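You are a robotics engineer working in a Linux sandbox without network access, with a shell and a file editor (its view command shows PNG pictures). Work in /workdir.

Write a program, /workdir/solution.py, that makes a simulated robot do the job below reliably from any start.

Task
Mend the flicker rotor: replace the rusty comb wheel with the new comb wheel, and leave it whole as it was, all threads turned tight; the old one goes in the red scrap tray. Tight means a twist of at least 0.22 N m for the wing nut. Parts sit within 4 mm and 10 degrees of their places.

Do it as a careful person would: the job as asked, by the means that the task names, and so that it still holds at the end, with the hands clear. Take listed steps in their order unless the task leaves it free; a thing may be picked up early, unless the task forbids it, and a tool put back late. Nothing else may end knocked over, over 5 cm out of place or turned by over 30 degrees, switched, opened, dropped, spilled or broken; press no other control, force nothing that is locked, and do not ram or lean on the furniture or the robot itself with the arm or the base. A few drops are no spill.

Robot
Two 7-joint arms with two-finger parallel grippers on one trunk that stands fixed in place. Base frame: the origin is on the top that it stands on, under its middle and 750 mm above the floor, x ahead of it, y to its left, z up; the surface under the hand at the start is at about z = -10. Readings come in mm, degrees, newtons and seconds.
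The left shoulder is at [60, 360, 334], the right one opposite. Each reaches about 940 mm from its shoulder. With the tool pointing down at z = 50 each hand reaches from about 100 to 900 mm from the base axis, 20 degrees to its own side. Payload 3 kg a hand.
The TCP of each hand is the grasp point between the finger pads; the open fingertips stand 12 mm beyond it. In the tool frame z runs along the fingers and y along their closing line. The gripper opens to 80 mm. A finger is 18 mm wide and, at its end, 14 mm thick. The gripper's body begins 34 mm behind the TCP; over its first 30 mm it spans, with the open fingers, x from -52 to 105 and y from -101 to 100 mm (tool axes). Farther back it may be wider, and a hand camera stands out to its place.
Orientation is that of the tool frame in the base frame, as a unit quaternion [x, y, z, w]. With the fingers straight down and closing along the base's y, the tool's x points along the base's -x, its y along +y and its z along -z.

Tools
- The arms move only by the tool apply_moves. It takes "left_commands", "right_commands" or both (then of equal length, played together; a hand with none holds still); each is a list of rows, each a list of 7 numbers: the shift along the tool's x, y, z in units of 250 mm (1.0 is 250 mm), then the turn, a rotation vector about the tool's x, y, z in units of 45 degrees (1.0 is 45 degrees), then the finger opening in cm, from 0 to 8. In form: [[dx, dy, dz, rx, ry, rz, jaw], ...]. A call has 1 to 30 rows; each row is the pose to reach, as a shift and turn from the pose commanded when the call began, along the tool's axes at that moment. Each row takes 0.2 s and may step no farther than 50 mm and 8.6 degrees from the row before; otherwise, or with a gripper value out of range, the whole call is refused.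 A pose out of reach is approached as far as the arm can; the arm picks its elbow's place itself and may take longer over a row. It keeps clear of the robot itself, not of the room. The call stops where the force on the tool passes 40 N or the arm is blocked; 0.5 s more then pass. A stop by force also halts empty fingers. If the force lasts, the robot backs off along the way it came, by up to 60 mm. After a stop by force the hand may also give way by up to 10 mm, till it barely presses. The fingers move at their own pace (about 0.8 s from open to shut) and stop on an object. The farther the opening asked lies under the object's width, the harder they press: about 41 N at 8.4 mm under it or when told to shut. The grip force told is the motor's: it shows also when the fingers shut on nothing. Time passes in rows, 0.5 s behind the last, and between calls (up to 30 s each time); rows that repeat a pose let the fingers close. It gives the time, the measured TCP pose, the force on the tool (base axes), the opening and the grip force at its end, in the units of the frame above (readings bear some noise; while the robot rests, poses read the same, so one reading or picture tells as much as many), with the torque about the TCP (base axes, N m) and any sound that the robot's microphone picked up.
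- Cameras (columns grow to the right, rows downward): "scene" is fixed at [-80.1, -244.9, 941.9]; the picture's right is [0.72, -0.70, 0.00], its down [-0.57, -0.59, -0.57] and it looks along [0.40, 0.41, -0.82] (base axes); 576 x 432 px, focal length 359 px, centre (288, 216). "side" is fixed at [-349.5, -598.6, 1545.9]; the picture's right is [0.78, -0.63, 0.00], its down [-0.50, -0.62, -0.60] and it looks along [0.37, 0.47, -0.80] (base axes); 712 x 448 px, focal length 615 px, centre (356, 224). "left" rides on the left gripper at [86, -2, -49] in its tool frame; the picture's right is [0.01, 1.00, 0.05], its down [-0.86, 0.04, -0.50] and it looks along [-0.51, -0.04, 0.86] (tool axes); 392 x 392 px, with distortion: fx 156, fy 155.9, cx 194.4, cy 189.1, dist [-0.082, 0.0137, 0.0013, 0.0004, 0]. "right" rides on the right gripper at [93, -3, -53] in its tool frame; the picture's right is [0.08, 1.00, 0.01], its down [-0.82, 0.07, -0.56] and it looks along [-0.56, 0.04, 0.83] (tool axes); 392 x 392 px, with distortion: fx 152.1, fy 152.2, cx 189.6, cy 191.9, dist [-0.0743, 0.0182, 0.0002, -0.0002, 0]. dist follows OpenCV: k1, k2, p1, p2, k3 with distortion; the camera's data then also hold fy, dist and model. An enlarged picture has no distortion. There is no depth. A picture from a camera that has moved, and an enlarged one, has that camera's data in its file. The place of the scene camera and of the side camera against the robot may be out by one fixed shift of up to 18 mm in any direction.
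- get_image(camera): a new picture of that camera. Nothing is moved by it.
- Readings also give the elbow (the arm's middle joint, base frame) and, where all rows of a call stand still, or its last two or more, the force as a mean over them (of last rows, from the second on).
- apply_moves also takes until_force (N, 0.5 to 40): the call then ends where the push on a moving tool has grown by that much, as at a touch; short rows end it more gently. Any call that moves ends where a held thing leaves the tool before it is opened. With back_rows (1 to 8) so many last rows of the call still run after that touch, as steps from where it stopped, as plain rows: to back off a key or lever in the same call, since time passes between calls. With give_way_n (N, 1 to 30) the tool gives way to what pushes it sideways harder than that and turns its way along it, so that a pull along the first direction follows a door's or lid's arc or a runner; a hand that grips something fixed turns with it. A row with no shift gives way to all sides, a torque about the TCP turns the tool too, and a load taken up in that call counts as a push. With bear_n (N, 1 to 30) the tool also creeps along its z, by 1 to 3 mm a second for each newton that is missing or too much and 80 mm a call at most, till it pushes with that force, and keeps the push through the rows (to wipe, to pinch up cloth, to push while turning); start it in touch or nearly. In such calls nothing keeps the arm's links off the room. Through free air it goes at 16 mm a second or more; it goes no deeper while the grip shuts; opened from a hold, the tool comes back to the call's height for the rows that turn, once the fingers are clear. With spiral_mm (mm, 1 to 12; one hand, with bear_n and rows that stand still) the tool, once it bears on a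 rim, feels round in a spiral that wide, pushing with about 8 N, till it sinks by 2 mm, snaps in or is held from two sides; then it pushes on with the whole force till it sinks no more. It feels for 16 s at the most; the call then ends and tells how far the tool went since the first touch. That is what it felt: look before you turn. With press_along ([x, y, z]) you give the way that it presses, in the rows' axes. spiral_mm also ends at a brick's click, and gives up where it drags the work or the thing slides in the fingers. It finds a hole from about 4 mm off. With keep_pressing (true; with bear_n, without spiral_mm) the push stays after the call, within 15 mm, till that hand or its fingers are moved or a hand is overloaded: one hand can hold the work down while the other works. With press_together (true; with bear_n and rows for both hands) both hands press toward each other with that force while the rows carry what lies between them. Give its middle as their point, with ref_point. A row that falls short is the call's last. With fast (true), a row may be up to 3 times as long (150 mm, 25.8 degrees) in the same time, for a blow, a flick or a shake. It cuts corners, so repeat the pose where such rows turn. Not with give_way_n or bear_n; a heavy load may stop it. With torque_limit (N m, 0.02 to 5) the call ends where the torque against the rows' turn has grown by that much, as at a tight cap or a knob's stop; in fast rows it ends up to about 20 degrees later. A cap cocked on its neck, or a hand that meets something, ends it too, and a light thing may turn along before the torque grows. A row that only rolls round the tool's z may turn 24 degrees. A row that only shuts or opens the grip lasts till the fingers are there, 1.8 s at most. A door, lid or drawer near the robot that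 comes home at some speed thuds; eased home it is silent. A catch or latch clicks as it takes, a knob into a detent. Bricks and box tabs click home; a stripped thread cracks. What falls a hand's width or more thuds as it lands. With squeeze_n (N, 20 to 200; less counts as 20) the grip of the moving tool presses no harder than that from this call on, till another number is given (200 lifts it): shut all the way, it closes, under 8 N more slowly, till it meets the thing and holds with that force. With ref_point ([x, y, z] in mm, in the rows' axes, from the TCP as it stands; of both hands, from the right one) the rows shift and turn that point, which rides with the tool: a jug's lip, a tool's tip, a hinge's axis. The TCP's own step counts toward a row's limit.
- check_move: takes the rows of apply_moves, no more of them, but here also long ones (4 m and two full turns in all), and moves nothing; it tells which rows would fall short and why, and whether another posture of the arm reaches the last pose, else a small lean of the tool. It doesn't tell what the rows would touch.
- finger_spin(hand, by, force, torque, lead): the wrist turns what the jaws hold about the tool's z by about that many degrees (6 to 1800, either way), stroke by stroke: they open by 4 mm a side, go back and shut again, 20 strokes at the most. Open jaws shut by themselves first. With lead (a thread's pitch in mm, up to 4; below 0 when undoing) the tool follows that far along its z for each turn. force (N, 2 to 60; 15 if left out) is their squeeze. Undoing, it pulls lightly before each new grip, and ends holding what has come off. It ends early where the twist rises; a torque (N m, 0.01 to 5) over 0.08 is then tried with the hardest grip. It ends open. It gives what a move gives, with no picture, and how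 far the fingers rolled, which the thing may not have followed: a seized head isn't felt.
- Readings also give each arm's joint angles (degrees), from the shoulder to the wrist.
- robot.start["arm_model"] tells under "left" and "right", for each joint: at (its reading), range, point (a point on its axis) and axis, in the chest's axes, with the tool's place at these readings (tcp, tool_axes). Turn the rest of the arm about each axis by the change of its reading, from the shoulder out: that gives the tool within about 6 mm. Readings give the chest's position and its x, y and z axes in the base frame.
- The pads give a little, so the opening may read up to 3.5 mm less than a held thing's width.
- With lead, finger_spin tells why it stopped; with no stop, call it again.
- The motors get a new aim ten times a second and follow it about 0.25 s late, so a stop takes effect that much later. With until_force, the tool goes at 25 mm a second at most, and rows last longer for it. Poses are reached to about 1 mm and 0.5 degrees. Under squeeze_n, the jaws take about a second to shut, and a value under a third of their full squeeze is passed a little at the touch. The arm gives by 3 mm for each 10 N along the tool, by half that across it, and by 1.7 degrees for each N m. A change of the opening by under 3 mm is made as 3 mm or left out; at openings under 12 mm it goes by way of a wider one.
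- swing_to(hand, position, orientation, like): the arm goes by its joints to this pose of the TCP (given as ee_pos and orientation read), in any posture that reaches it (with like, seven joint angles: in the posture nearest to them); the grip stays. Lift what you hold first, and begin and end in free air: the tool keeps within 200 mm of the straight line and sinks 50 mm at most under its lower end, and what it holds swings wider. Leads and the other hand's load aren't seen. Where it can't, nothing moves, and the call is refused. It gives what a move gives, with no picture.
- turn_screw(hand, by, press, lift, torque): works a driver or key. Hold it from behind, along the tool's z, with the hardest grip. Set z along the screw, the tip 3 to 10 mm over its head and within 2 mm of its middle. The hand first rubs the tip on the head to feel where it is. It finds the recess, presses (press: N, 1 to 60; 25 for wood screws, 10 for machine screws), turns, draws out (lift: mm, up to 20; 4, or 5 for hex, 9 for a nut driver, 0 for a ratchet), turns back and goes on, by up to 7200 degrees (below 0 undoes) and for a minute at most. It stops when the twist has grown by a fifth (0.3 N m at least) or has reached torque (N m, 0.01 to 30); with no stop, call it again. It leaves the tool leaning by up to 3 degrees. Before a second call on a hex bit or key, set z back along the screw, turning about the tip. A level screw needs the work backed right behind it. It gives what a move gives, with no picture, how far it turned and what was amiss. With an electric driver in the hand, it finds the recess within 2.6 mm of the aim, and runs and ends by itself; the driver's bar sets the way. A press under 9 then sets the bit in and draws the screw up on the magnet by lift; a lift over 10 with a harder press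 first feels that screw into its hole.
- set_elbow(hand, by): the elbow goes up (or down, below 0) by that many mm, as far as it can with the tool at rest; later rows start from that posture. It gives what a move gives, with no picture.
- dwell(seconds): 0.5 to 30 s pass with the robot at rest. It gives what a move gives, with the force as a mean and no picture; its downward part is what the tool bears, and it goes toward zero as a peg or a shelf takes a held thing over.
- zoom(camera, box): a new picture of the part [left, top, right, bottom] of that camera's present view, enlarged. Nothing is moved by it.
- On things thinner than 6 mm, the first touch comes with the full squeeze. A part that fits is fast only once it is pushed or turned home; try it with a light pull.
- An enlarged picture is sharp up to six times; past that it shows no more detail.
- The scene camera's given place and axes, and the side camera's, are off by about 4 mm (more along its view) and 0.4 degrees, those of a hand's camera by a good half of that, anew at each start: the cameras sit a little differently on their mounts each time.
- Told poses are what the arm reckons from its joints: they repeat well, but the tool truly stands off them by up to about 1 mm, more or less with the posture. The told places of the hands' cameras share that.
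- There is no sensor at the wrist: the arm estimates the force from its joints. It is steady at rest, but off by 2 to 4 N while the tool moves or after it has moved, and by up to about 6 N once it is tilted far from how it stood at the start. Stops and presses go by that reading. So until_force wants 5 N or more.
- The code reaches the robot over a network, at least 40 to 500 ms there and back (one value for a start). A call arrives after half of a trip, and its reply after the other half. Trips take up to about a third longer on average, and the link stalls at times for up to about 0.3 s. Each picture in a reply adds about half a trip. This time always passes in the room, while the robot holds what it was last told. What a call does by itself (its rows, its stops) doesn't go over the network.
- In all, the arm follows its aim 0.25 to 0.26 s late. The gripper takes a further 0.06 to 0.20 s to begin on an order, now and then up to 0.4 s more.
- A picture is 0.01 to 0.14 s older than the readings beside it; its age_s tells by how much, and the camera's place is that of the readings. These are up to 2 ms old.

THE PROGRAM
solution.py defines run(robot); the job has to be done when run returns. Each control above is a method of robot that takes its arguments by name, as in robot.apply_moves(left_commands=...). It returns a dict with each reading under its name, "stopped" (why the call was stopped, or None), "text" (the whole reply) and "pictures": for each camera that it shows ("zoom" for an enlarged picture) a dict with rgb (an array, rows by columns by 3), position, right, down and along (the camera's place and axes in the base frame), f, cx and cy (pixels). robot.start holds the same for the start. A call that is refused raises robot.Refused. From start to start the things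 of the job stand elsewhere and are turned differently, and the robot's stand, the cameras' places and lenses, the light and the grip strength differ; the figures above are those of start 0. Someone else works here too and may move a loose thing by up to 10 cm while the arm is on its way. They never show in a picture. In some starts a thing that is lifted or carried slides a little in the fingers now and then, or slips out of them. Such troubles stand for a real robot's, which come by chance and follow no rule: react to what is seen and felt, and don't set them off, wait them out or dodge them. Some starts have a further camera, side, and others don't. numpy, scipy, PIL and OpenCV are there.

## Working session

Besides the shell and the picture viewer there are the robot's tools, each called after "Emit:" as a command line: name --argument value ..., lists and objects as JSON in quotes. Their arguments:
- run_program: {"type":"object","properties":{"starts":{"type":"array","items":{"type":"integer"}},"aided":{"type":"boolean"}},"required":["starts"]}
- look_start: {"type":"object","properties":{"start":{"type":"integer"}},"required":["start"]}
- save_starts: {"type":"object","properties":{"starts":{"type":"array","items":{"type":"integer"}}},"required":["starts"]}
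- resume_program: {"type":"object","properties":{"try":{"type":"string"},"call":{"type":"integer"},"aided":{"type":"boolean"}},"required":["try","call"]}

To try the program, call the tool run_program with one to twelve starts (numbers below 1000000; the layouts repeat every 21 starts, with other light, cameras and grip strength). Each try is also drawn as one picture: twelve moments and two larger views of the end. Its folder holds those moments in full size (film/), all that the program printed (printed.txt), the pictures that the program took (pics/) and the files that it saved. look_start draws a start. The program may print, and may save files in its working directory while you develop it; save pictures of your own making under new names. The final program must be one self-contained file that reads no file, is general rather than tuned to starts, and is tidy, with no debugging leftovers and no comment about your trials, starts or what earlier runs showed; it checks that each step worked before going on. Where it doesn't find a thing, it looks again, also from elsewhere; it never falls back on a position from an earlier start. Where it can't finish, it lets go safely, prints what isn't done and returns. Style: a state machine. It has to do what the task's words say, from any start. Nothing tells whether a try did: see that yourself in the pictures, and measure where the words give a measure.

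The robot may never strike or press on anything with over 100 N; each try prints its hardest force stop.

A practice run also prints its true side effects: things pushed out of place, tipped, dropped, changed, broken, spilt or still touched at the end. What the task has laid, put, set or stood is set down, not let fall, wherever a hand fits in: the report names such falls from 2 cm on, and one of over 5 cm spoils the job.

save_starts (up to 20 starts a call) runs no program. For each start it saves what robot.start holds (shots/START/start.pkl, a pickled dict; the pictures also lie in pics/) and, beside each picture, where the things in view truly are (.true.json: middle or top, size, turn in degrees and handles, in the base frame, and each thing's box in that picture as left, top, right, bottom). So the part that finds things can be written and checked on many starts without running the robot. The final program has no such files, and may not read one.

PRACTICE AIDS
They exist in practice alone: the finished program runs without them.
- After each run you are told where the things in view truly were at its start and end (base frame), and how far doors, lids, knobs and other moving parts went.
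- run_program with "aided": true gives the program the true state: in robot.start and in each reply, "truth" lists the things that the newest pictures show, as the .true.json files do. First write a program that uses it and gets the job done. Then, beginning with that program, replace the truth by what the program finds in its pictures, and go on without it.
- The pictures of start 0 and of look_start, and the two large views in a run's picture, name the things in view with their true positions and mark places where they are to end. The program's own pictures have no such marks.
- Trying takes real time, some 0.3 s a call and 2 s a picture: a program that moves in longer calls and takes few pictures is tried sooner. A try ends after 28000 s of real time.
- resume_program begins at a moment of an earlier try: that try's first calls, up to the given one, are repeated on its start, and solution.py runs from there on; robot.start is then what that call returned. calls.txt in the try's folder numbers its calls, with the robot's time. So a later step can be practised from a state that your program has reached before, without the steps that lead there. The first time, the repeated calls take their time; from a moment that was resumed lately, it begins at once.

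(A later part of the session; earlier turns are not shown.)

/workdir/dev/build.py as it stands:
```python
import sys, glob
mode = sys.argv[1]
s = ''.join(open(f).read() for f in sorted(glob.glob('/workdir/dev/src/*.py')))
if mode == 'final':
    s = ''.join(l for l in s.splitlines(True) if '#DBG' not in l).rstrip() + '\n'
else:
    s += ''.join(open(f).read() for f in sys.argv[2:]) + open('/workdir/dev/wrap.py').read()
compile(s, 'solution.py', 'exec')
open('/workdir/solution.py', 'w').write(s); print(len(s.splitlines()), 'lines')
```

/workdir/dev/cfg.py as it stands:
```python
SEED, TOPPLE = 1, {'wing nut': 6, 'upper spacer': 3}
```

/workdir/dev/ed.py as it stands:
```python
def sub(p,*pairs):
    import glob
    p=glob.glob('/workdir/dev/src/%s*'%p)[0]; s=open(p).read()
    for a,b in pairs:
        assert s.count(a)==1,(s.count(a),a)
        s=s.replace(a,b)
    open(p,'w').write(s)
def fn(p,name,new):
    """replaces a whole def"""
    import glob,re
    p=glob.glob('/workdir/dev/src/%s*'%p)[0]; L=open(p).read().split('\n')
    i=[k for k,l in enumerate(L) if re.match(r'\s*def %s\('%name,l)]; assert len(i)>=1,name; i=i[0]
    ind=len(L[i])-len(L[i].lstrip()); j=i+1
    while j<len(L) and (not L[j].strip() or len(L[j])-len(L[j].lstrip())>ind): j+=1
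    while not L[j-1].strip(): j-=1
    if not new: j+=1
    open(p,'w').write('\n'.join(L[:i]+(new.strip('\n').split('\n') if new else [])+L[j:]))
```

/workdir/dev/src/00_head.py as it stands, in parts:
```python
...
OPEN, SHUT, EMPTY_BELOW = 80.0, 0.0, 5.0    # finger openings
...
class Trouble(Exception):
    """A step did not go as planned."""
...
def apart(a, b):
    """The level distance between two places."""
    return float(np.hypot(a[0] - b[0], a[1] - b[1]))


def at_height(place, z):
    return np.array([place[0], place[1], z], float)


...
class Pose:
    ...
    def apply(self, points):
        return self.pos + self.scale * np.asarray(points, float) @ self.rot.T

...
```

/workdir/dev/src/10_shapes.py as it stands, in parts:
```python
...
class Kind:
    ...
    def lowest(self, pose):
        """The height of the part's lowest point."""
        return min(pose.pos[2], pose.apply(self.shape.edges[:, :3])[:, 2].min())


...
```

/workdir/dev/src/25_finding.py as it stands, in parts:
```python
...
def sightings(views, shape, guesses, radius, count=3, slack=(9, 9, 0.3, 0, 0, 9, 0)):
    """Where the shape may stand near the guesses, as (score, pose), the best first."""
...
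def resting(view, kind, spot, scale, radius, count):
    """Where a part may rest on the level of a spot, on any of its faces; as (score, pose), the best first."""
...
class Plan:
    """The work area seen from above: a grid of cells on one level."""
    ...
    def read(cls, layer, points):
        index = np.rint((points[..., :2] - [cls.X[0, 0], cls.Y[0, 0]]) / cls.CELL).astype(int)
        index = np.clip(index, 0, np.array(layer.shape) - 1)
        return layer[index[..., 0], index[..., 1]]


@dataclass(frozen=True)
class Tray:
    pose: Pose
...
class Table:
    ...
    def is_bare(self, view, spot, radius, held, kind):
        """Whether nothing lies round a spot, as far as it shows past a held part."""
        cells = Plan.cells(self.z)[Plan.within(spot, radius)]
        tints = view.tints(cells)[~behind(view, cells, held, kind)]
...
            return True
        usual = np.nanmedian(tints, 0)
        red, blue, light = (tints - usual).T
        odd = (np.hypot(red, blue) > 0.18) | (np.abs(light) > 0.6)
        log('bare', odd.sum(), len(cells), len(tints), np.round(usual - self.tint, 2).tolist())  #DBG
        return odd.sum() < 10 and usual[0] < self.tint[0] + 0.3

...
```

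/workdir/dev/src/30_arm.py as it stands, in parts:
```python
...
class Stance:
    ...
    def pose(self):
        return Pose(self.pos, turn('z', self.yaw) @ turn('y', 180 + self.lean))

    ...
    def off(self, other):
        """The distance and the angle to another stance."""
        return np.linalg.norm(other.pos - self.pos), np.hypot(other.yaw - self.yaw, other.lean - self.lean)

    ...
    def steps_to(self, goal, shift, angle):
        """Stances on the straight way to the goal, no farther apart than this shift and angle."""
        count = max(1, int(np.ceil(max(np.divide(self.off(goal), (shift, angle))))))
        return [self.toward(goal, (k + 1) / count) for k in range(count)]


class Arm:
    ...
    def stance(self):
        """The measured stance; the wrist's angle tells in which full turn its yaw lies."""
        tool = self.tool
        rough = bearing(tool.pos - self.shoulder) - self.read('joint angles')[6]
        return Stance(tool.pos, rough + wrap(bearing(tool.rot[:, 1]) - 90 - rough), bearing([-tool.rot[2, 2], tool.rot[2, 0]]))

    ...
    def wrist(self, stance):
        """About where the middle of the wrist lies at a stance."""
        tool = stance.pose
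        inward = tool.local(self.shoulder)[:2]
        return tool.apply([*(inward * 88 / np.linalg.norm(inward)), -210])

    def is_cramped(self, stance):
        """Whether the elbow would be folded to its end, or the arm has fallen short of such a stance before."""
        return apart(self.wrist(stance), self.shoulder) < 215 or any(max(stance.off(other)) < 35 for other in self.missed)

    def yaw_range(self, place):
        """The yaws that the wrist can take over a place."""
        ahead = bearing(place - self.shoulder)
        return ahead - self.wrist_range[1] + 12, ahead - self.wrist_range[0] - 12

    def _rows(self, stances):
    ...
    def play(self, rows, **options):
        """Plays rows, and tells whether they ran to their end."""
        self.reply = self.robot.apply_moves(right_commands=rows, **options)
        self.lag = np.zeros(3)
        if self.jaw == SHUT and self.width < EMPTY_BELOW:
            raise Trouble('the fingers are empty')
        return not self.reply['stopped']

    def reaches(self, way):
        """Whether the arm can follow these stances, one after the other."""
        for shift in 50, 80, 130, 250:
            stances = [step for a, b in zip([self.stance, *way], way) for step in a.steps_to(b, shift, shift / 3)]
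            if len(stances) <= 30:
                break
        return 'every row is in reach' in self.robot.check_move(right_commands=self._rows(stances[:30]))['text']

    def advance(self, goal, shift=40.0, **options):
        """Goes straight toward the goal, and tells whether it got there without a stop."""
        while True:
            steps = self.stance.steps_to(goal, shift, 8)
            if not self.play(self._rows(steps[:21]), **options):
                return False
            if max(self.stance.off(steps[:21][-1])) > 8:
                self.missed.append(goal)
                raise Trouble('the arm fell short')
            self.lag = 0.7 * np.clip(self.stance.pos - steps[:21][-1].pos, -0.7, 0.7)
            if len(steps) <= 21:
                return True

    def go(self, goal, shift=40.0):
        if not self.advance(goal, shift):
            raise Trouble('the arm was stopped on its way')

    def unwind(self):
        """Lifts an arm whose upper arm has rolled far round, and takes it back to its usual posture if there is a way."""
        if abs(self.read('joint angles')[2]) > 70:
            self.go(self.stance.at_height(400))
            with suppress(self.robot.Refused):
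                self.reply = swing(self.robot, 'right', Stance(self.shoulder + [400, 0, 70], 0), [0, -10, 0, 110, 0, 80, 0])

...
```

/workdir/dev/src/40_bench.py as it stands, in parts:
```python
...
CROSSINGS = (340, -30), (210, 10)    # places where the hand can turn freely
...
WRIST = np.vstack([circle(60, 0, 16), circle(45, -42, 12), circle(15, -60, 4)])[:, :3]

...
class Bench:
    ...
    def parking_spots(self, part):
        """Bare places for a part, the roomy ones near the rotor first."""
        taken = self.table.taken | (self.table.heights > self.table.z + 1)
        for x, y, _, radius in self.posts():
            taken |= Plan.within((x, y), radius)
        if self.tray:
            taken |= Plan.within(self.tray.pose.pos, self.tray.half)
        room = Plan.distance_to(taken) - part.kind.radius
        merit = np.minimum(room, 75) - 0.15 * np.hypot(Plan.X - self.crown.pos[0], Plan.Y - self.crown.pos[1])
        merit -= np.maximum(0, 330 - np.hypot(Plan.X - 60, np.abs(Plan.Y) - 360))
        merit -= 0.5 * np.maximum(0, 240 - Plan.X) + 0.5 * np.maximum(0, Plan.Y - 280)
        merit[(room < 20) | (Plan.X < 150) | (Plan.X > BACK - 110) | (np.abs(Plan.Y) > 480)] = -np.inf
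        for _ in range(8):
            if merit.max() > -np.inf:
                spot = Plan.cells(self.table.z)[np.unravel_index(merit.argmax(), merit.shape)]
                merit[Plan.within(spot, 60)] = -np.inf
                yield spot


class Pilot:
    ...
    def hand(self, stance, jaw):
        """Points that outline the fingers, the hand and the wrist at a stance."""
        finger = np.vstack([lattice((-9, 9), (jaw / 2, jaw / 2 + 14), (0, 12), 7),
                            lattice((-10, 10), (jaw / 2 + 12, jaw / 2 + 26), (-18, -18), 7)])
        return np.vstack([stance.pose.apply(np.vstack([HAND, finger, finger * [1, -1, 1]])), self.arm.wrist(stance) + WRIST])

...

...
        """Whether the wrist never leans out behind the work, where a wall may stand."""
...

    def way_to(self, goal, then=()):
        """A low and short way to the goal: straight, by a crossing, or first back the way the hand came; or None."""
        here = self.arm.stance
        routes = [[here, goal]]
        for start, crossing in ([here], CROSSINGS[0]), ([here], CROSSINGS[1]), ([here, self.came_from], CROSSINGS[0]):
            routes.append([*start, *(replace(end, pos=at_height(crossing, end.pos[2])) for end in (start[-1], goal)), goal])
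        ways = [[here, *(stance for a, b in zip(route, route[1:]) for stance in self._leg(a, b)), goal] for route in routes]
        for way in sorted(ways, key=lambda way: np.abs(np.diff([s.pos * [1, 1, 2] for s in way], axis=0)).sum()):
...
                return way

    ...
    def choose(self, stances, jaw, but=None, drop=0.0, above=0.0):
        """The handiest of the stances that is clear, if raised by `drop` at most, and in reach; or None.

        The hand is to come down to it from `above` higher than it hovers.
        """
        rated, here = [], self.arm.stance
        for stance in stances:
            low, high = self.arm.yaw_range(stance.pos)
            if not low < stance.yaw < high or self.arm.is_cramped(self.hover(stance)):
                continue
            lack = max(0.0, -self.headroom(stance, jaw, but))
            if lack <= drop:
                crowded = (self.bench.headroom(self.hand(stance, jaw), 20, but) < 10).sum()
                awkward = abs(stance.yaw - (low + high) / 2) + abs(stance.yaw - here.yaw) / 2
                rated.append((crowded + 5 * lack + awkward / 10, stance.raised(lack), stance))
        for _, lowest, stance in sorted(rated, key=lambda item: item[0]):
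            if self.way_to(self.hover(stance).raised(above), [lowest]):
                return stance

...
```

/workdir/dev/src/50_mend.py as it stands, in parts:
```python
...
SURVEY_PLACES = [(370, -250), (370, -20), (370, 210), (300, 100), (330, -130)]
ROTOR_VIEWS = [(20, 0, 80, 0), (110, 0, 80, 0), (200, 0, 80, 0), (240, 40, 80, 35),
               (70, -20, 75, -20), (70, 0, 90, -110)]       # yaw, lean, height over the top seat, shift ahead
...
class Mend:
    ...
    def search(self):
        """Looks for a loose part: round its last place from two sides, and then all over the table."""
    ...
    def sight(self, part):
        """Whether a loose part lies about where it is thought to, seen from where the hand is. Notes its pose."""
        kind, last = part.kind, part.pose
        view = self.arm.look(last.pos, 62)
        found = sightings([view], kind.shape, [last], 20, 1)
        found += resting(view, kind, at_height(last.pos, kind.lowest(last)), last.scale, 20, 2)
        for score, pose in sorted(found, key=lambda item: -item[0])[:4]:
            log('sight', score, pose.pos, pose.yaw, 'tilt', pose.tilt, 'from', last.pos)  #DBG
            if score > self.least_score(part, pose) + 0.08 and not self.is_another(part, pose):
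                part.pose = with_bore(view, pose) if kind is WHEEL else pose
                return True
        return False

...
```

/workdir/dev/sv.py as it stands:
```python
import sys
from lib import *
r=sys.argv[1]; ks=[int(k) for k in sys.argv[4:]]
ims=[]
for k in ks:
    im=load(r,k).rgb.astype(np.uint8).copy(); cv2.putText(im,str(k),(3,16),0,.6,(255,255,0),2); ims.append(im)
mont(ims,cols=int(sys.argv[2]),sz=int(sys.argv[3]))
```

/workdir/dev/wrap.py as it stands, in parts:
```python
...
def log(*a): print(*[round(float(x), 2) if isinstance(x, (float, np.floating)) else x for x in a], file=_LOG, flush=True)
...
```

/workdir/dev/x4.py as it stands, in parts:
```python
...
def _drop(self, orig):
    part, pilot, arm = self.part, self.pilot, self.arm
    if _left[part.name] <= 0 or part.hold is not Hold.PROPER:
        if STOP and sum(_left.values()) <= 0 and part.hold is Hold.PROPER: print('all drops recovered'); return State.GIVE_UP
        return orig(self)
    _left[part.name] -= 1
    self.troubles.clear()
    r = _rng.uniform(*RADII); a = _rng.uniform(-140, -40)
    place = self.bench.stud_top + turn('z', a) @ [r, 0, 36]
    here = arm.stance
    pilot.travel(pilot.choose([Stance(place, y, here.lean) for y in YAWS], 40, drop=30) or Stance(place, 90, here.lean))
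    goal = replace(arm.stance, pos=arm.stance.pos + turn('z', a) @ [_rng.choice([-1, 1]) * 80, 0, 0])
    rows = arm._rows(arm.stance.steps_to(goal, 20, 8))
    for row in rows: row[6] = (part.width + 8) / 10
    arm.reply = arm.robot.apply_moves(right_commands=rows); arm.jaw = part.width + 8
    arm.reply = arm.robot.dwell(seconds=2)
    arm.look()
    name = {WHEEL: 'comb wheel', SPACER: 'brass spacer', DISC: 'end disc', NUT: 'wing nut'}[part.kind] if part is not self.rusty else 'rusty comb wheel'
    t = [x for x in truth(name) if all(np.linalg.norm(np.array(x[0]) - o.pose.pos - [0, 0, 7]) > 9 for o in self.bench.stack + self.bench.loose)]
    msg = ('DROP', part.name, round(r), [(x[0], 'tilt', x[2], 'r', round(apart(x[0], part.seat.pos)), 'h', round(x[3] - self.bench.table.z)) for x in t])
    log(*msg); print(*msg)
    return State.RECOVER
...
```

View /workdir/dev/m.png

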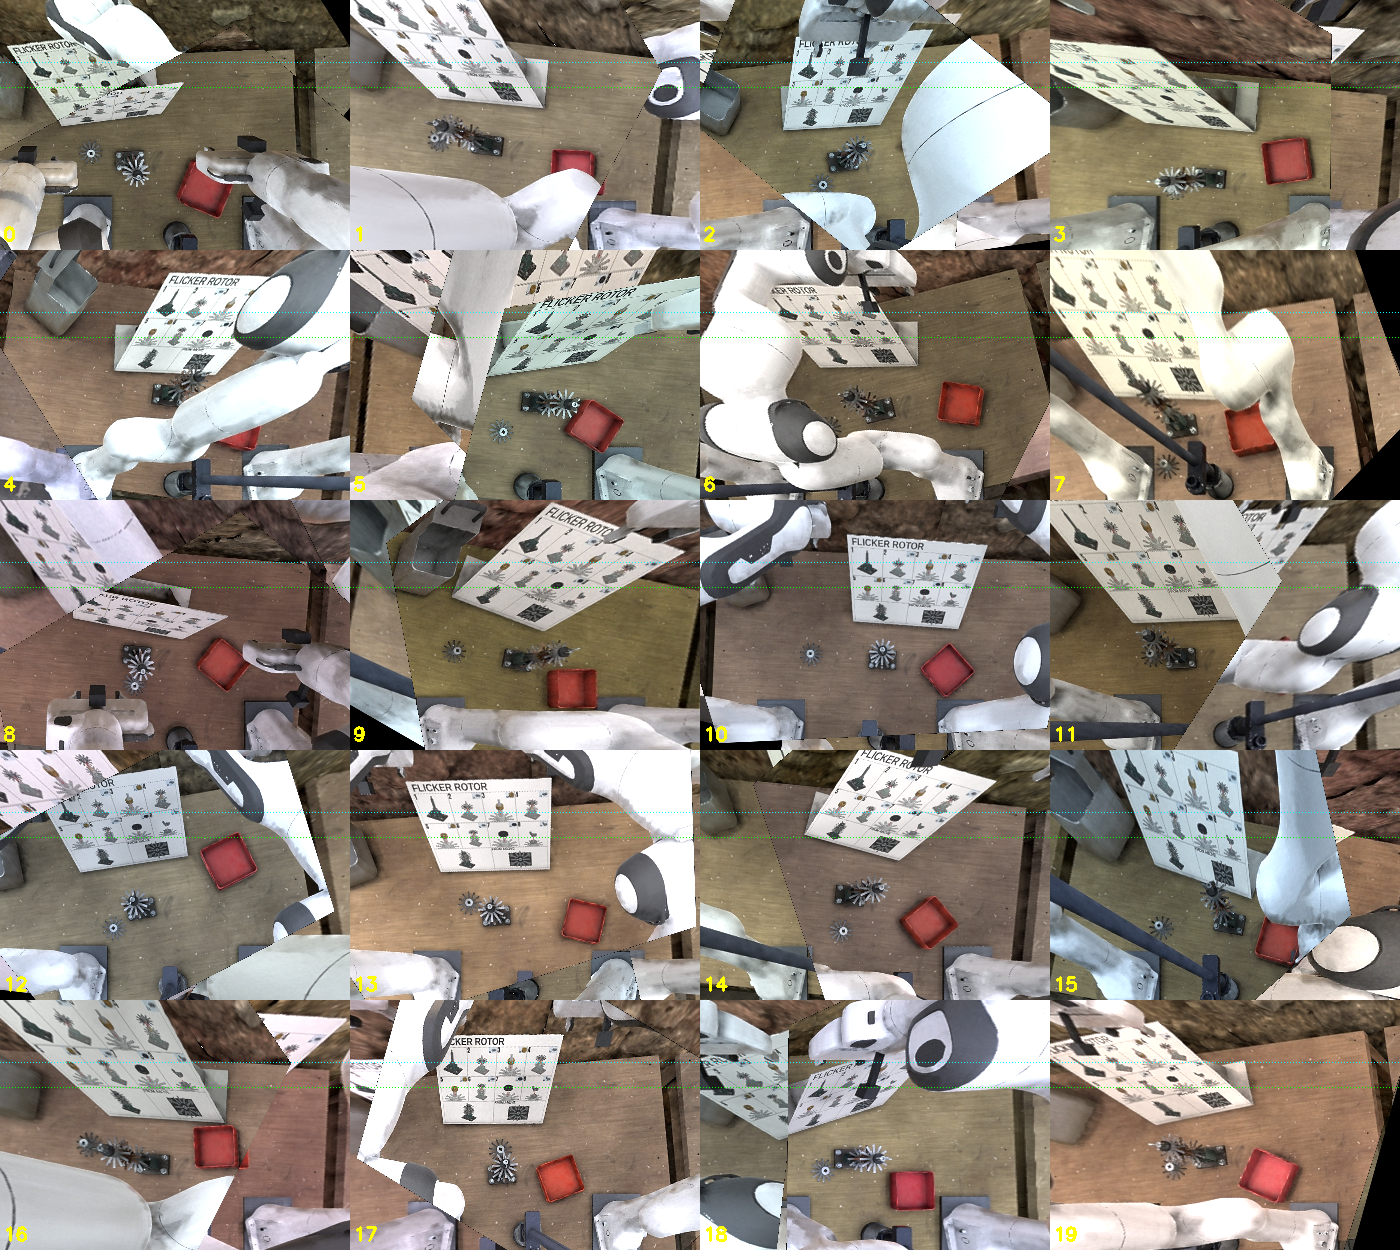

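```bash
cd /workdir/dev && cat > /tmp/e.py <<'EOF'
import sys; sys.path.insert(0,'/workdir/dev')
from ed import *
sub('25',("return odd.sum() < 10 and usual[0] < self.tint[0] + 0.3","return odd.sum() < 10 and not usual[0] > self.tint[0] + 0.3"),
("""        usual = np.nanmedian(tints, 0)
""","""        if np.isnan(tints).all():
            return True
        usual = np.nanmedian(tints, 0)
"""))
sub('25',("and not usual[0] > self.tint[0] + 0.3","and usual[0] < self.tint[0] + 0.3"))
sub('40',("""    def way_to(self, goal, then=()):
""","""    def _keeps_near(self, way):
        \"\"\"Whether the wrist never leans out behind the work, where a wall may stand.\"\"\"
        steps = [way[0], *(step for a, b in zip(way, way[1:]) for step in a.steps_to(b, 100, 20))]
        out = [self.hand(step, OPEN)[:, 0].max() - max(BACK, step.pos[0] + 125) for step in steps]
        return max(out) < max(0, out[0] + 1)

    def way_to(self, goal, then=()):
"""),
("if self.arm.reaches([*way[1:], *then]):","if self._keeps_near(way) and self.arm.reaches([*way[1:], *then]):"),
("WRIST = np","BACK = 610.0                         # how far ahead the room over the table is taken to be free\nWRIST = np"),
("(Plan.X > 620)","(Plan.X > BACK - 110)"))
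EOF
python3 /tmp/e.py; python3 build.py dev cfg.py x7.py; grep -l "leant on" ../runs/0[12]*/log.txt
```

```text
1778 lines
```

Emit:
run_program --starts '[11]' --aided true

```text
start 11: the program ran to its end; ended at 1000 s after 1616 calls; force stops 2, the hardest at 40 N; side effects: none; picture: runs/034_start11/film.png
truly, at the start (base frame, mm): comb wheel middle [298.0, 179.0, 64.0], turned -87.0 degrees; comb wheel middle [312.0, 292.0, 6.0], turned -104.0 degrees; comb wheel middle [298.0, 179.0, 118.0], turned -87.0 degrees; end disc middle [298.0, 179.0, 129.0], turned -87.0 degrees; wing nut middle [298.0, 179.0, 143.0], turned -69.0 degrees; rusty comb wheel middle [298.0, 179.0, 91.0], turned -87.0 degrees; red scrap tray inside top [259.0, -202.0, 2.0], turned -130.0 degrees; leaflet middle [541.0, 162.0, 131.0], turned -88.0 degrees
truly, at the end (base frame, mm): comb wheel middle [298.0, 179.0, 64.0], turned -87.0 degrees; brass spacer middle [298.0, 179.0, 77.0], turned -87.0 degrees; comb wheel middle [312.0, 292.0, 6.0], turned -104.0 degrees; brass spacer middle [298.0, 179.0, 105.0], turned -87.0 degrees; comb wheel middle [298.0, 179.0, 118.0], turned -87.0 degrees; end disc middle [298.0, 179.0, 129.0], turned -87.0 degrees; wing nut middle [276.0, -92.0, 6.0], turned -54.0 degrees; rusty comb wheel middle [298.0, 179.0, 91.0], turned -87.0 degrees; red scrap tray inside top [259.0, -202.0, 2.0], turned -130.0 degrees; red scrap tray middle [259.0, -202.0, 13.0], turned -130.0 degrees; leaflet middle [541.0, 162.0, 131.0], turned -88.0 degrees
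TOPPLE wing nut [(53.0, 125)]
   RIGHTING 125 PICK_UP wing nut : the wing nut lies badly
   RIGHTING 125 PICK_UP wing nut : the wing nut lies badly
   RIGHTING 92 PICK_UP wing nut : the wing nut lies badly
TOPPLE wing nut [(-102.0, 125)]
   RIGHTING 125 PICK_UP wing nut : the wing nut lies badly
   RIGHTING 92 PICK_UP wing nut : the wing nut lies badly
TOPPLE wing nut [(-110.0, 125)]
   RIGHTING 125 PICK_UP wing nut : the wing nut lies badly
   RIGHTING 91 PICK_UP wing nut : the wing nut lies badly
PARK wing nut : the arm fell short
PARK wing nut : there is no room for the wing nut
PARK wing nut : there is no room for the wing nut
RECOVER wing nut : no way leads there
RECOVER wing nut : no way leads there
RECOVER wing nut : no way leads there
RECOVER wing nut : no way leads there
RECOVER wing nut : no way leads there
RECOVER wing nut : no way leads there
RECOVER wing nut : no way leads there
RECOVER wing nut : no way leads there
Giving up: no way leads there. Not done: scrapping the rusty wheel, rebuilding the rotor with the new wheel, tightening the wing nut
```

```bash
cd /workdir/runs/034_start11; n=$(grep -n "TROUBLE PARK the arm fell short" log.txt | head -1 | cut -d: -f1); sed -n "$((n-26)),$((n+8))p" log.txt | grep -v zoom | sed "s/ F \[[^]]*\] Tz [-0-9.]*//; s/  */ /g; s/right hand would fall short: //" | cut -c1-250; echo; tail -n +$n log.txt | grep -v "check\|^STATE" | head -14 | cut -c1-330
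```

```text
 484 apply 1 t 721.3 [296.8 16.8 13.9] yaw 226.4 lean 0.3 w 16.4 J 12 33 35 139 -58 21
 485 apply 11 {'until_force': 28} t 724.1 [297.1 16.6 63.7] yaw 226.4 lean 0.1 w 16.4 J 4 25 45 143 -47 25
STATE DECIDE wing nut
STATE PARK wing nut
 488 apply 3 t 726.2 [297.3 15.9 154.7] yaw 226.5 lean 0.0 w 16.4 J -26 9 81 147 -16 32
 489 apply 16 t 730.0 [296.7 16.2 154.4] yaw 105.4 lean 0.3 w 16.4 J -7 2 64 147 -5 31
 490 get_image v076 {}
bare 0 221 221 [-0.0, -0.009999999776482582, 0.05000000074505806]
 492 apply 3 t 731.7 [296.4 17.1 64.5] yaw 105.0 lean 0.3 w 16.4 J 10 22 40 144 -40 23
 493 apply 1 t 733.3 [295.6 16.3 56.4] yaw 105.0 lean 0.3 w 16.4 J 12 24 38 144 -42 22
 494 apply 18 {'until_force': 6.0} t 737.2 [295.5 16.6 13.8] yaw 105.0 lean 0.3 w 16.4 J 19 30 29 140 -51 19 stopped in row 16 TOUCH
set down [-0.4 0.4 -0. ] 0.0
 495 apply 1 t 738.5 [295.5 16.7 13.8] yaw 105.0 lean 0.4 w 35.3 J 19 31 29 140 -51 19
 496 apply 5 t 740.1 [295.4 16.2 74.5] yaw 105.0 lean 0.4 w 35.3 J 9 20 42 145 -37 23
sight 0.74 [295.8 16.7 -1.5] -75.44 tilt 0.0 from [295.6 16.4 -1.5]
 500 apply 1 t 743.5 [295.1 15.8 88.1] yaw 105.0 lean 0.3 w 60.5 J 6 18 46 146 -33 24
 501 apply 12 t 746.5 [295.9 16.4 89. ] yaw 14.2 lean 0.2 w 60.5 J 24 13 30 147 -18 21
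 502 apply 1 t 747.5 [295.7 16.6 64.5] yaw 14.4 lean -0.3 w 60.5 J 28 18 25 146 -25 18
 503 apply 21 {'until_force': 6.0} t 752.3 [295.6 16.9 24.3] yaw 14.9 lean -0.3 w 60.5 J 34 25 17 144 -32 13
 504 apply 4 {'until_force': 6.0} t 753.8 [296. 17.1 16.6] yaw 14.4 lean 0.3 w 60.5 J 35 26 16 143 -32 13
 505 apply 1 t 755.5 [296. 17.1 16.7] yaw 14.4 lean 0.3 w 40.9 J 35 26 16 143 -32 13
 506 apply 10 {'until_force': 28} t 758.1 [295.9 16.2 63.9] yaw 14.4 lean 0.3 w 40.9 J 27 18 25 146 -23 18
 509 apply 2 t 760.0 [340.1 -29.8 63.8] yaw 14.4 lean 0.3 w 40.9 J 19 17 26 148 -24 18
 510 apply 21 t 764.9 [339.5 -29.4 64.4] yaw 172.2 lean 52.7 w 40.9 J 30 22 32 146 -101 59
 511 apply 7 t 769.1 [339.8 -30.9 64.1] yaw 225.5 lean 70.3 w 40.9 J 126 44 -53 157 -160 60
TROUBLE PARK the arm fell short
STATE RECOVER wing nut
 512 apply 3 {'until_force': 25} t 770.4 [340. -30.3 79.4] yaw 225.5 lean 70.6 w 40.9 J 128 42 -56 159 -162 59
STATE DECIDE wing nut
STATE PARK wing nut
 513 check row 1, 2, 3, 4, 5, 6, 7, 8, 9, 10, 11, 12, 13, 14, 15, 16, 17, 18, 19, 20, 21 (row 1: joint 5 at its end (1 is at the shoulder); short by 7.0
 514 check row 3, 4, 5, 6, 7, 8, 9, 10, 11, 12, 13, 14, 15, 16, 17, 18, 19, 20, 21, 22, 23, 24, 25, 26 (row 3: the arm would meet the robot's body; shor
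 515 check row 7, 8, 9, 10, 11, 12, 13, 14, 15, 16, 17, 18 (row 7: joint 5 at its end (1 is at the shoulder); short by 0.0 mm and 3.0 degrees; another p
 516 check row 1, 2, 3, 4, 5, 6, 7, 8, 9, 10, 11, 12, 13, 14, 15, 16, 17, 18, 19, 20, 21, 22, 23, 24, 25, 26, 27, 28, 29, 30 (row 1: joint 5 at its end 

TROUBLE PARK the arm fell short
    512 apply 3 {'until_force': 25} t 770.4 [340.  -30.3  79.4] yaw 225.5 lean 70.6 F [-0.6 -0.4  0.3] Tz 0.39 w 40.9 J 128 42 -56 159 -162 59
TROUBLE PARK there is no room for the wing nut
    1039 apply 3 {'until_force': 25} t 876.1 [340.  -29.9  94.9] yaw 225.4 lean 70.5 F [ 0.1 -1.1  0.7] Tz 0.44 w 40.9 J 134 42 -61 159 -163 57
TROUBLE PARK there is no room for the wing nut
    1566 apply 3 {'until_force': 25} t 978.4 [340.8 -34.9 102.7] yaw 224.9 lean 69.8 F [-0.3  0.2  1.3] Tz 0.42 w 40.9 J 142 51 -65 159 -164 52 the right forearm leant on something, up to 88 N hardest press of base, trunk or arm so far: 85 N stopped in row 3 (right hand): the arm was blocked (forearm on the robot's body)
    1567 apply 1  t 979.5 [340.7 -35.4 102.2] yaw 224.8 lean 69.6 F [-0.2 -0.3  1.5] Tz 0.43 w 60.2 J 142 51 -65 159 -164 51 the right forearm leant on something, up to 30 N hardest press of base, trunk or arm so far: 85 N
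    1568 apply 3 {'until_force': 25} t 980.3 [341.1 -35.8 102.7] yaw 224.7 lean 69.7 F [ 0.2 -0.6  1.2] Tz 0.44 w 60.2 J 142 51 -65 159 -164 51 the right forearm leant on something, up to 35 N hardest press of base, trunk or arm so far: 85 N stopped in row 2 (right hand): the arm was blocked (forearm on the robot's body)
TROUBLE RECOVER no way leads there
    1573 apply 1  t 981.9 [341.1 -35.8 102.7] yaw 224.7 lean 69.7 F [ 0.2 -0.6  1.2] Tz 0.44 w 60.2 J 142 51 -65 159 -164 51 the right forearm leant on something, up to 11 N hardest press of base, trunk or arm so far: 85 N
    1574 apply 3 {'until_force': 25} t 982.7 [341.9 -36.4 103.3] yaw 224.5 lean 69.7 F [-0.4  0.1  1.3] Tz 0.34 w 60.2 J 143 51 -65 159 -164 51 the right forearm leant on something, up to 29 N hardest press of base, trunk or arm so far: 85 N stopped in row 2 (right hand): the arm was blocked (forearm on the robot's body)
TROUBLE RECOVER no way leads there
    1579 apply 1  t 984.2 [341.9 -36.4 103.3] yaw 224.5 lean 69.7 F [-0.4  0.1  1.3] Tz 0.36 w 60.2 J 143 51 -65 159 -164 51 the right forearm leant on something, up to 24 N hardest press of base, trunk or arm so far: 85 N
    1580 apply 3 {'until_force': 25} t 985.1 [342.3 -36.9 104.1] yaw 224.2 lean 69.7 F [-0.8 -0.3  1.1] Tz 0.35 w 60.2 J 143 51 -65 160 -164 51 the right forearm leant on something, up to 39 N hardest press of base, trunk or arm so far: 85 N stopped in row 2 (right hand): the arm was blocked (forearm on the robot's body)
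```

```bash
cd /workdir/dev; cat > j5.py <<'EOF'
import re,sys,glob
for pat in sys.argv[1:]:
  for f in sorted(glob.glob(f'/workdir/runs/{pat}*/log.txt')):
    st=None; best={}
    for l in open(f):
        if l.startswith('STATE'): st=l.strip()[6:]
        m=re.search(r't [\d.]+ \[(.*?)\] yaw (\S+) lean (\S+) .* J ((?:-?\d+ ?){6})',l)
        if m:
            J=list(map(int,m[4].split()))
            if abs(J[4])>100 and abs(J[4])>best.get(st,(0,))[0]: best[st]=(abs(J[4]),[round(float(x)) for x in m[1].split()+[m[2],m[3]]],J)
    print(f.split('/')[-2]); [print('   ',k,*v[1:]) for k,v in best.items()]
EOF
python3 j5.py 029 031 032 034; for f in ../runs/02[1569]*/log.txt; do grep -A14 "STATE TAKE_OFF rusty" $f | grep "until_force': 6" | sed 's/.* t [0-9.]* //; s/ F .*//'; done
```

```text
029_start10
    MEASURE None [296, -77, 186, 240, 40] [103, -32, -76, 162, -134, 9]
029_start9
    MEASURE None [291, 14, 187, 240, 40] [-49, 38, 92, 154, -124, 23]
031_start10
    MEASURE None [296, -76, 187, 240, 40] [103, -32, -76, 162, -135, 10]
032_start11
    MEASURE None [280, 148, 186, 240, 40] [36, 13, 23, 129, -125, 3]
    PARK wing nut [304, 20, 13, 210, 52] [5, 42, 48, 149, -147, 65]
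    PICK_UP wing nut [304, 20, 88, 210, 52] [-4, 26, 61, 153, -138, 53]
034_start11
    MEASURE None [281, 148, 188, 240, 40] [37, 13, 21, 129, -122, 3]
    PARK wing nut [340, -31, 64, 226, 70] [126, 44, -53, 157, -160, 60]
    PICK_UP wing nut [303, 20, 79, 210, 52] [6, 23, 52, 152, -138, 51]
    RECOVER wing nut [341, -35, 103, 225, 70] [142, 51, -65, 159, -164, 52]
    GIVE_UP wing nut [346, -40, 108, 223, 70] [143, 52, -66, 160, -164, 51]
[298.1 189.5 119.6] yaw 105.2 lean 35.9
[298.1 189.4  92.6] yaw 104.7 lean 36.0
[226.3  57.9 119.9] yaw 105.3 lean 36.0
[226.6  58.2  92.8] yaw 104.8 lean 36.1
[353.7  41.8 135.8] yaw 89.9 lean 35.8
[353.8  41.4 105.4] yaw 89.9 lean 36.4
[341.3 173.1 117.3] yaw 104.8 lean 35.9
[340.2 172.7  90. ] yaw 104.8 lean 35.9
[273.5 -11.2 126. ] yaw 105.2 lean 36.0
[273.4 -11.4  95.7] yaw 105.2 lean 36.0
[314.6 -42.7 124.6] yaw 90.2 lean 36.1
[314.9 -43.2  97.4] yaw 90.1 lean 35.9
[296.7 181.2 131.9] yaw 105.2 lean 36.2
[296.8 181.6 102.3] yaw 104.9 lean 35.8
[307.4 106.4 126.5] yaw 105.2 lean 36.0
[308.2 105.8  97.5] yaw 104.9 lean 35.9
[335.8 -33.6 127. ] yaw 89.9 lean 36.0
[335.1 -33.5  97. ] yaw 89.9 lean 36.0
[315.7 -31.  126.4] yaw 89.8 lean 35.8
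[316.1 -30.9  97.5] yaw 89.8 lean 35.8
[305.4  47.8 118.5] yaw 105.0 lean 36.1
[305.5  47.6  92.6] yaw 105.0 lean 35.9
[313.8 -42.8 125.7] yaw 90.0 lean 36.0
[314.6 -42.6  97.8] yaw 90.0 lean 35.6
[306.4  47.3 120.1] yaw 105.1 lean 36.0
[305.8  46.8  91.9] yaw 105.0 lean 36.1
```

```bash
cd /workdir/dev && cat > /tmp/e.py <<'EOF'
import sys; sys.path.insert(0,'/workdir/dev')
from ed import *
fn('30','is_cramped','''
    def is_cramped(self, stance):
        """Whether the elbow would be folded to its end or the wrist bent backward, or the arm has missed such a stance."""
        away = apart(stance.pos, self.shoulder)
        bent_back = away < 560 and away - apart(stance.pose.apply([0, 0, -100]), self.shoulder) > 42
        return (bent_back or apart(self.wrist(stance), self.shoulder) < 215
                or any(max(stance.off(other)) < 35 for other in self.missed))
''')
fn('30','advance','''
    def advance(self, goal, shift=40.0, **options):
        """Goes straight toward the goal, and tells whether it got there without a stop. If it falls short, it comes back."""
        while True:
            start = self.stance
            steps = start.steps_to(goal, shift, 8)
            end = steps[:ROWS][-1]
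            if not self.play(self._rows(steps[:ROWS]), **options):
                return False
            if max(self.stance.off(end)) > 8:
                self.missed.append(goal)
                self.play(self._rows(self.stance.steps_to(start, shift, 8)[:ROWS]), **options)
                raise Trouble('the arm fell short')
            self.lag = 0.7 * np.clip(self.stance.pos - end.pos, -0.7, 0.7)
            if len(steps) <= ROWS:
                return True
''')
sub('30',("""@dataclass(frozen=True)
class Stance:""","""ROWS = 21   # in one call


@dataclass(frozen=True)
class Stance:"""),
("""        if abs(self.read('joint angles')[2]) > 70:
            self.go(self.stance.at_height(400))
""","""        lifted = self.stance.at_height(400)
        if abs(self.read('joint angles')[2]) > 70 and self.reaches([lifted]):
            self.go(lifted)
"""))
sub('50',("(240, 40, 80, 35)","(110, 40, 80, 35)"))
EOF
python3 /tmp/e.py; echo "SEED, TOPPLE = 2, {'wing nut': 3, 'upper spacer': 3}" > cfg.py; python3 build.py dev cfg.py x7.py
```

```text
1788 lines
```

Emit:
run_program --starts '[13]' --aided true

```text
start 13: the program ran to its end; ended at 1129 s after 767 calls; force stops 0; side effects: none; picture: runs/035_start13/film.png
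truly, at the start (base frame, mm): comb wheel middle [295.0, 120.0, 60.0], turned -86.0 degrees; comb wheel middle [346.0, 226.0, 4.0], turned 97.0 degrees; comb wheel middle [295.0, 120.0, 112.0], turned -86.0 degrees; end disc middle [295.0, 120.0, 122.0], turned -86.0 degrees; wing nut middle [295.0, 120.0, 135.0], turned -86.0 degrees; rusty comb wheel middle [295.0, 120.0, 86.0], turned -86.0 degrees; red scrap tray inside top [271.0, -226.0, 1.0], turned -103.0 degrees; leaflet middle [574.0, 127.0, 133.0], turned -89.0 degrees
truly, at the end (base frame, mm): comb wheel middle [295.0, 120.0, 60.0], turned -85.0 degrees; comb wheel middle [346.0, 226.0, 4.0], turned 97.0 degrees; brass spacer middle [271.0, -53.0, 9.0], turned 61.0 degrees; comb wheel middle [468.0, -248.0, 4.0], turned -131.0 degrees; end disc middle [220.0, -24.0, 0.0], turned -86.0 degrees; wing nut middle [328.0, -41.0, 7.0], turned 90.0 degrees; rusty comb wheel middle [295.0, 120.0, 86.0], turned -85.0 degrees; red scrap tray inside top [271.0, -226.0, 1.0], turned -103.0 degrees; red scrap tray middle [271.0, -226.0, 11.0], turned -103.0 degrees; leaflet middle [574.0, 127.0, 133.0], turned -89.0 degrees
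TOPPLE wing nut [(-158.0, 125)]
   RIGHTING 125 PICK_UP wing nut : the wing nut lies badly
   RIGHTING 93 PICK_UP wing nut : the wing nut lies badly
TOPPLE wing nut [(-131.0, 125)]
   RIGHTING 125 PICK_UP wing nut : the wing nut lies badly
   RIGHTING 125    RIGHTING 130 PICK_UP wing nut : the wing nut lies badly
   RIGHTING 90 PICK_UP wing nut : the wing nut lies badly
TOPPLE wing nut [(-111.0, 125)]
   RIGHTING 125 PICK_UP wing nut : the wing nut lies badly
   RIGHTING 91 PICK_UP wing nut : the wing nut lies badly
TOPPLE upper spacer [(61.0, 90)]
   RIGHTING 90    RIGHTING 90    RIGHTING 90    RIGHTING 90 PICK_UP upper spacer : the upper spacer does not stay in its place
   RIGHTING 90    RIGHTING 90    RIGHTING 90    RIGHTING 90 PICK_UP upper spacer : the upper spacer does not stay in its place
   RIGHTING 90    RIGHTING 90    RIGHTING 90    RIGHTING 90 PICK_UP upper spacer : the upper spacer does not stay in its place
   RIGHTING 90    RIGHTING 90    RIGHTING 90    RIGHTING 90 PICK_UP upper spacer : the upper spacer does not stay in its place
   RIGHTING 90    RIGHTING 90    RIGHTING 90    RIGHTING 90 PICK_UP upper spacer : the upper spacer does not stay in its place
   RIGHTING 90    RIGHTING 90    RIGHTING 90    RIGHTING 90 PICK_UP upper spacer : the upper spacer does not stay in its place
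   RIGHTING 90    RIGHTING 90    RIGHTING 90    RIGHTING 90 PICK_UP upper spacer : the upper spacer does not stay in its place
   RIGHTING 90    RIGHTING 90    RIGHTING 90    RIGHTING 90 PICK_UP upper spacer : the upper spacer does not stay in its place
Giving up: the upper spacer does not stay in its place. Not done: scrapping the rusty wheel, rebuilding the rotor with the new wheel, tightening the wing nut
```

```bash
cd /workdir/dev && grep "^crown \[" ../runs/035_start13/log.txt | cut -c1-260; ./lg 035_start13 "TOPPLE upper" 0 70 | grep -v "apply\|check"
```

```text
crown [294.7 120.2 105.2] 3.96 93.25 [-2.6 -0.4  1.4  0.1  0.1  0.2] [0.71, 0.49, 0.77, 0.71, 0.66, 0.7] [([295.0, 120.0, 60.0], -86.0, 0, 53.0), ([346.0, 226.0, 4.0], 97.0, 0, -3.0), ([295.0, 120.0, 112.0], -86.0, 0, 105.0)]
TOPPLE upper spacer [(61.0, 90)]
STATE SEARCH upper spacer
examine [0.77, 0.82, 0.91] [275.7 -55.5 9.4] tilt 89.9 yaw -119.49 low -0.95
STATE DECIDE upper spacer
STATE PICK_UP upper spacer
HOLD RIGHTING 0 tilt 89.9
sight 0.9 [266.8 -50.6 9.5] 60.06 tilt 89.87 from [275.7 -55.5 9.4]
HOLD RIGHTING 0 tilt 89.87
sight 0.89 [275.5 -55.2 9.4] -119.56 tilt 89.99 from [266.8 -50.6 9.5]
HOLD RIGHTING 0 tilt 89.99
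sight 0.9 [266.9 -50.4 9.5] 60.35 tilt 89.97 from [275.5 -55.2 9.4]
HOLD RIGHTING 0 tilt 89.97
sight 0.9 [275.7 -55.3 9.4] -119.54 tilt 89.97 from [266.9 -50.4 9.5]
TROUBLE PICK_UP the upper spacer does not stay in its place
STATE RECOVER upper spacer
STATE DECIDE upper spacer
STATE PICK_UP upper spacer
HOLD RIGHTING 0 tilt 89.97
sight 0.89 [266.7 -50.5 9.5] 60.84 tilt 89.96 from [275.7 -55.3 9.4]
HOLD RIGHTING 0 tilt 89.96
sight 0.89 [275.4 -55.4 9.4] -119.4 tilt 89.95 from [266.7 -50.5 9.5]
HOLD RIGHTING 0 tilt 89.95
sight 0.9 [266.5 -50.2 9.5] 60.45 tilt 90.02 from [275.4 -55.4 9.4]
HOLD RIGHTING 0 tilt 90.02
sight 0.89 [275.6 -55.2 9.4] -119.35 tilt 89.93 from [266.5 -50.2 9.5]
TROUBLE PICK_UP the upper spacer does not stay in its place
STATE RECOVER upper spacer
```

```bash
cd /workdir/dev && cat > /tmp/e.py <<'EOF'
import sys; sys.path.insert(0,'/workdir/dev')
from ed import *
sub('50',("""        found = sightings([view], kind.shape, [last], 20, 1)
        found += resting(view, kind, at_height(last.pos, kind.lowest(last)), last.scale, 20, 2)
""","""        found = sightings([view], kind.shape, [last], 20, 1)
        to_beat = max((score for score, _ in found), default=0) + 0.05
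        found += [item for item in resting(view, kind, at_height(last.pos, kind.lowest(last)), last.scale, 20, 2)
                  if item[0] > to_beat]
"""))
EOF
python3 /tmp/e.py; ./lg 035_start13 "STATE MEASURE" 0 24; python3 sv.py 035_start13 4 280 7 8 9 10 11 12 13 14
```

```text
STATE MEASURE None
 13 apply 5 t 23.4 [294.6 122.7 339. ] yaw 20.0 lean -0.1 w 80.0 
 14 apply 2 t 24.5 [294. 123.3 286.8] yaw 20.1 lean -0.1 w 80.0 
 18 apply 1 t 27.6 [292.9 120.7 286.6] yaw 20.0 lean -0.0 w 80.0 
 19 apply 3 t 28.8 [292.1 120.5 186.7] yaw 20.1 lean -0.0 w 80.0 
 23 apply 12 t 32.5 [292.1 120.5 186.6] yaw 109.6 lean 0.1 w 80.0 
 27 apply 12 t 36.2 [291.9 120.3 186.3] yaw 200.0 lean 0.1 w 80.0 
 29 check row 7, 8 (row 7: the arm would meet the other arm; short by 5.0 mm and 14.0 degrees; no clear posture reaches the last pose from here; it doe
 30 check row 15, 16, 17 (row 15: the arm would meet the other arm; short by 10.0 mm and 0.0 degrees; no clear posture reaches the last pose from here;
 31 check row 17, 18 (row 17: the arm would meet the other arm; short by 20.0 mm and 0.0 degrees; no clear posture reaches the last pose from here; it 
 32 check row 23, 24 (row 23: the arm would meet the other arm; short by 19.0 mm and 0.0 degrees; no clear posture reaches the last pose from here; it 
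 35 apply 17 t 41.6 [285.4 101.6 186.5] yaw 69.9 lean -20.1 w 80.0 
 36 apply 1 t 42.5 [285.6 101.9 181.1] yaw 70.0 lean -19.7 w 80.0 
 40 apply 1 t 43.9 [285.2 101.7 196.8] yaw 70.0 lean -19.7 w 80.0 
 41 apply 3 t 45.1 [255. 17. 196.7] yaw 69.8 lean -0.2 w 80.0 
crown [294.7 120.2 105.2] 3.96 93.25 [-2.6 -0.4 1.4 0.1 0.1 0.2] [0.71, 0.49, 0.77, 0.71, 0.66, 0.7] [([295.0, 120.0, 60.0], -86.0, 0, 53.0), ([346.0, 226.0, 4.0], 97.0, 
reds [0.01, 0.31, -0.04] tray [ 272. -224. -3.1] 73 0.97
new wheel [array([346.4, 226.5, -3.1]), array([347. , 227.4, -3.1])]
STATE DECIDE new wheel
```

View /workdir/dev/m.png

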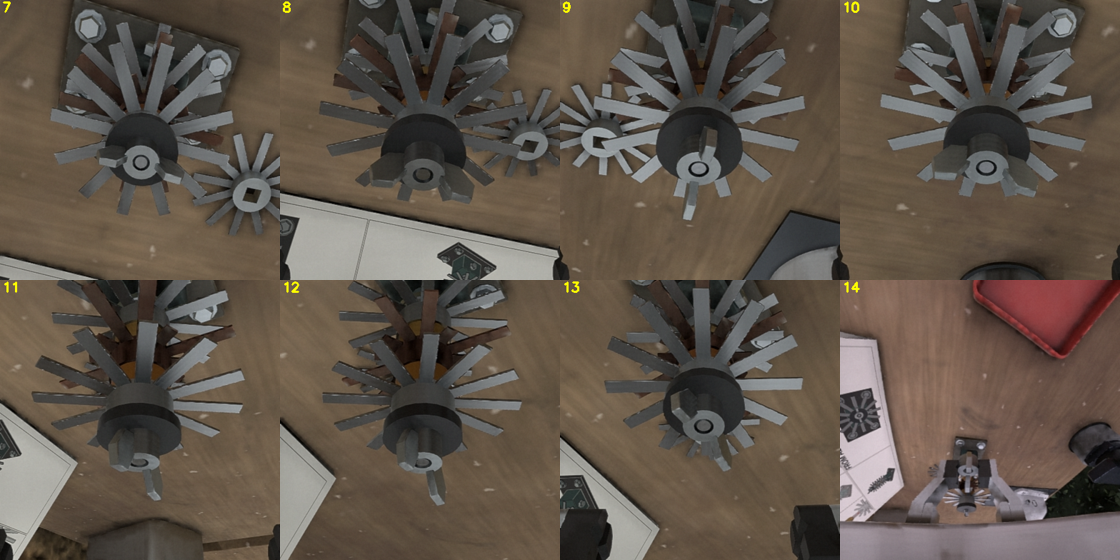

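```bash
cd /workdir/dev && sed -i 's/(110, 40, 80, 35)/(75, 35, 80, 30)/' src/50_mend.py; echo "SEED, TOPPLE = 2, {'upper spacer': 3}" > cfg.py; python3 build.py dev cfg.py x7.py
```

```text
1790 lines
```

Emit:
run_program --starts '[14]' --aided true

```text
start 14: the program ran to its end; ended at 914 s after 598 calls; force stops 1, the hardest at 40 N; side effects: none; picture: runs/036_start14/film.png
truly, at the start (base frame, mm): comb wheel middle [360.0, 110.0, 59.0], turned -96.0 degrees; brass spacer middle [360.0, 110.0, 73.0], turned -96.0 degrees; comb wheel middle [219.0, 144.0, 2.0], turned 96.0 degrees; brass spacer middle [360.0, 110.0, 100.0], turned -96.0 degrees; comb wheel middle [360.0, 110.0, 113.0], turned -96.0 degrees; end disc middle [360.0, 110.0, 123.0], turned -96.0 degrees; wing nut middle [360.0, 110.0, 137.0], turned -96.0 degrees; rusty comb wheel middle [360.0, 110.0, 86.0], turned -96.0 degrees; red scrap tray inside top [251.0, -186.0, -2.0], turned -51.0 degrees; leaflet middle [636.0, 80.0, 117.0], turned -105.0 degrees; flicker case middle [704.0, 630.0, 92.0], turned -71.0 degrees
truly, at the end (base frame, mm): comb wheel middle [360.0, 110.0, 59.0], turned -95.0 degrees; brass spacer middle [360.0, 110.0, 73.0], turned -95.0 degrees; comb wheel middle [219.0, 144.0, 2.0], turned 96.0 degrees; brass spacer middle [491.0, 243.0, 7.0], turned -103.0 degrees; comb wheel middle [473.0, -236.0, 2.0], turned -140.0 degrees; end disc middle [392.0, -48.0, -3.0], turned -81.0 degrees; wing nut middle [380.0, 273.0, 4.0], turned -83.0 degrees; rusty comb wheel middle [360.0, 110.0, 86.0], turned -95.0 degrees; red scrap tray inside top [251.0, -186.0, -2.0], turned -51.0 degrees; leaflet middle [636.0, 80.0, 117.0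], turned -105.0 degrees
TOPPLE upper spacer [(43.0, 90)]
   ANYHOW 91 PICK_UP upper spacer : the upper spacer is not where it was
   ANYHOW 90 PICK_UP upper spacer : the upper spacer lies badly
   RIGHTING 90    RIGHTING 90    RIGHTING 89    RIGHTING 90 PICK_UP upper spacer : the upper spacer does not stay in its place
   RIGHTING 90    RIGHTING 90    RIGHTING 90    RIGHTING 90 PICK_UP upper spacer : the upper spacer does not stay in its place
   RIGHTING 90    RIGHTING 90    RIGHTING 90    RIGHTING 90 PICK_UP upper spacer : the upper spacer does not stay in its place
   RIGHTING 90    RIGHTING 90    RIGHTING 90    RIGHTING 90 PICK_UP upper spacer : the upper spacer lies badly
TOPPLE upper spacer [(-135.0, 90)]
   RIGHTING 90 PICK_UP upper spacer : the upper spacer lies badly
TOPPLE upper spacer [(-103.0, 90)]
PICK_UP upper spacer : the upper spacer is out of reach
PICK_UP upper spacer : the upper spacer is out of reach
PICK_UP upper spacer : the upper spacer is out of reach
PICK_UP upper spacer : the upper spacer is out of reach
PICK_UP upper spacer : the upper spacer is out of reach
PICK_UP upper spacer : the upper spacer is out of reach
PICK_UP upper spacer : the upper spacer is out of reach
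PICK_UP upper spacer : the upper spacer is out of reach
Giving up: the upper spacer is out of reach. Not done: scrapping the rusty wheel, rebuilding the rotor with the new wheel, tightening the wing nut
```

```bash
cd /workdir/dev && echo "SEED, DROPS, RADII, STOP = 3, {'wing nut': 3, 'end disc': 3, 'upper spacer': 3}, (0, 100), True" > cfg.py; sed -i "s/    place = self.bench.stud_top + turn('z', a) @ \[r, 0, 36\]/    place = self.bench.stud_top + turn('z', a) @ [r, 0, 36]/; s/_rng.choice(\[-1, 1\]) \* 80/_rng.choice([-1, 1]) * 30/" x4.py; python3 build.py dev cfg.py x4.py
```

```text
1779 lines
```

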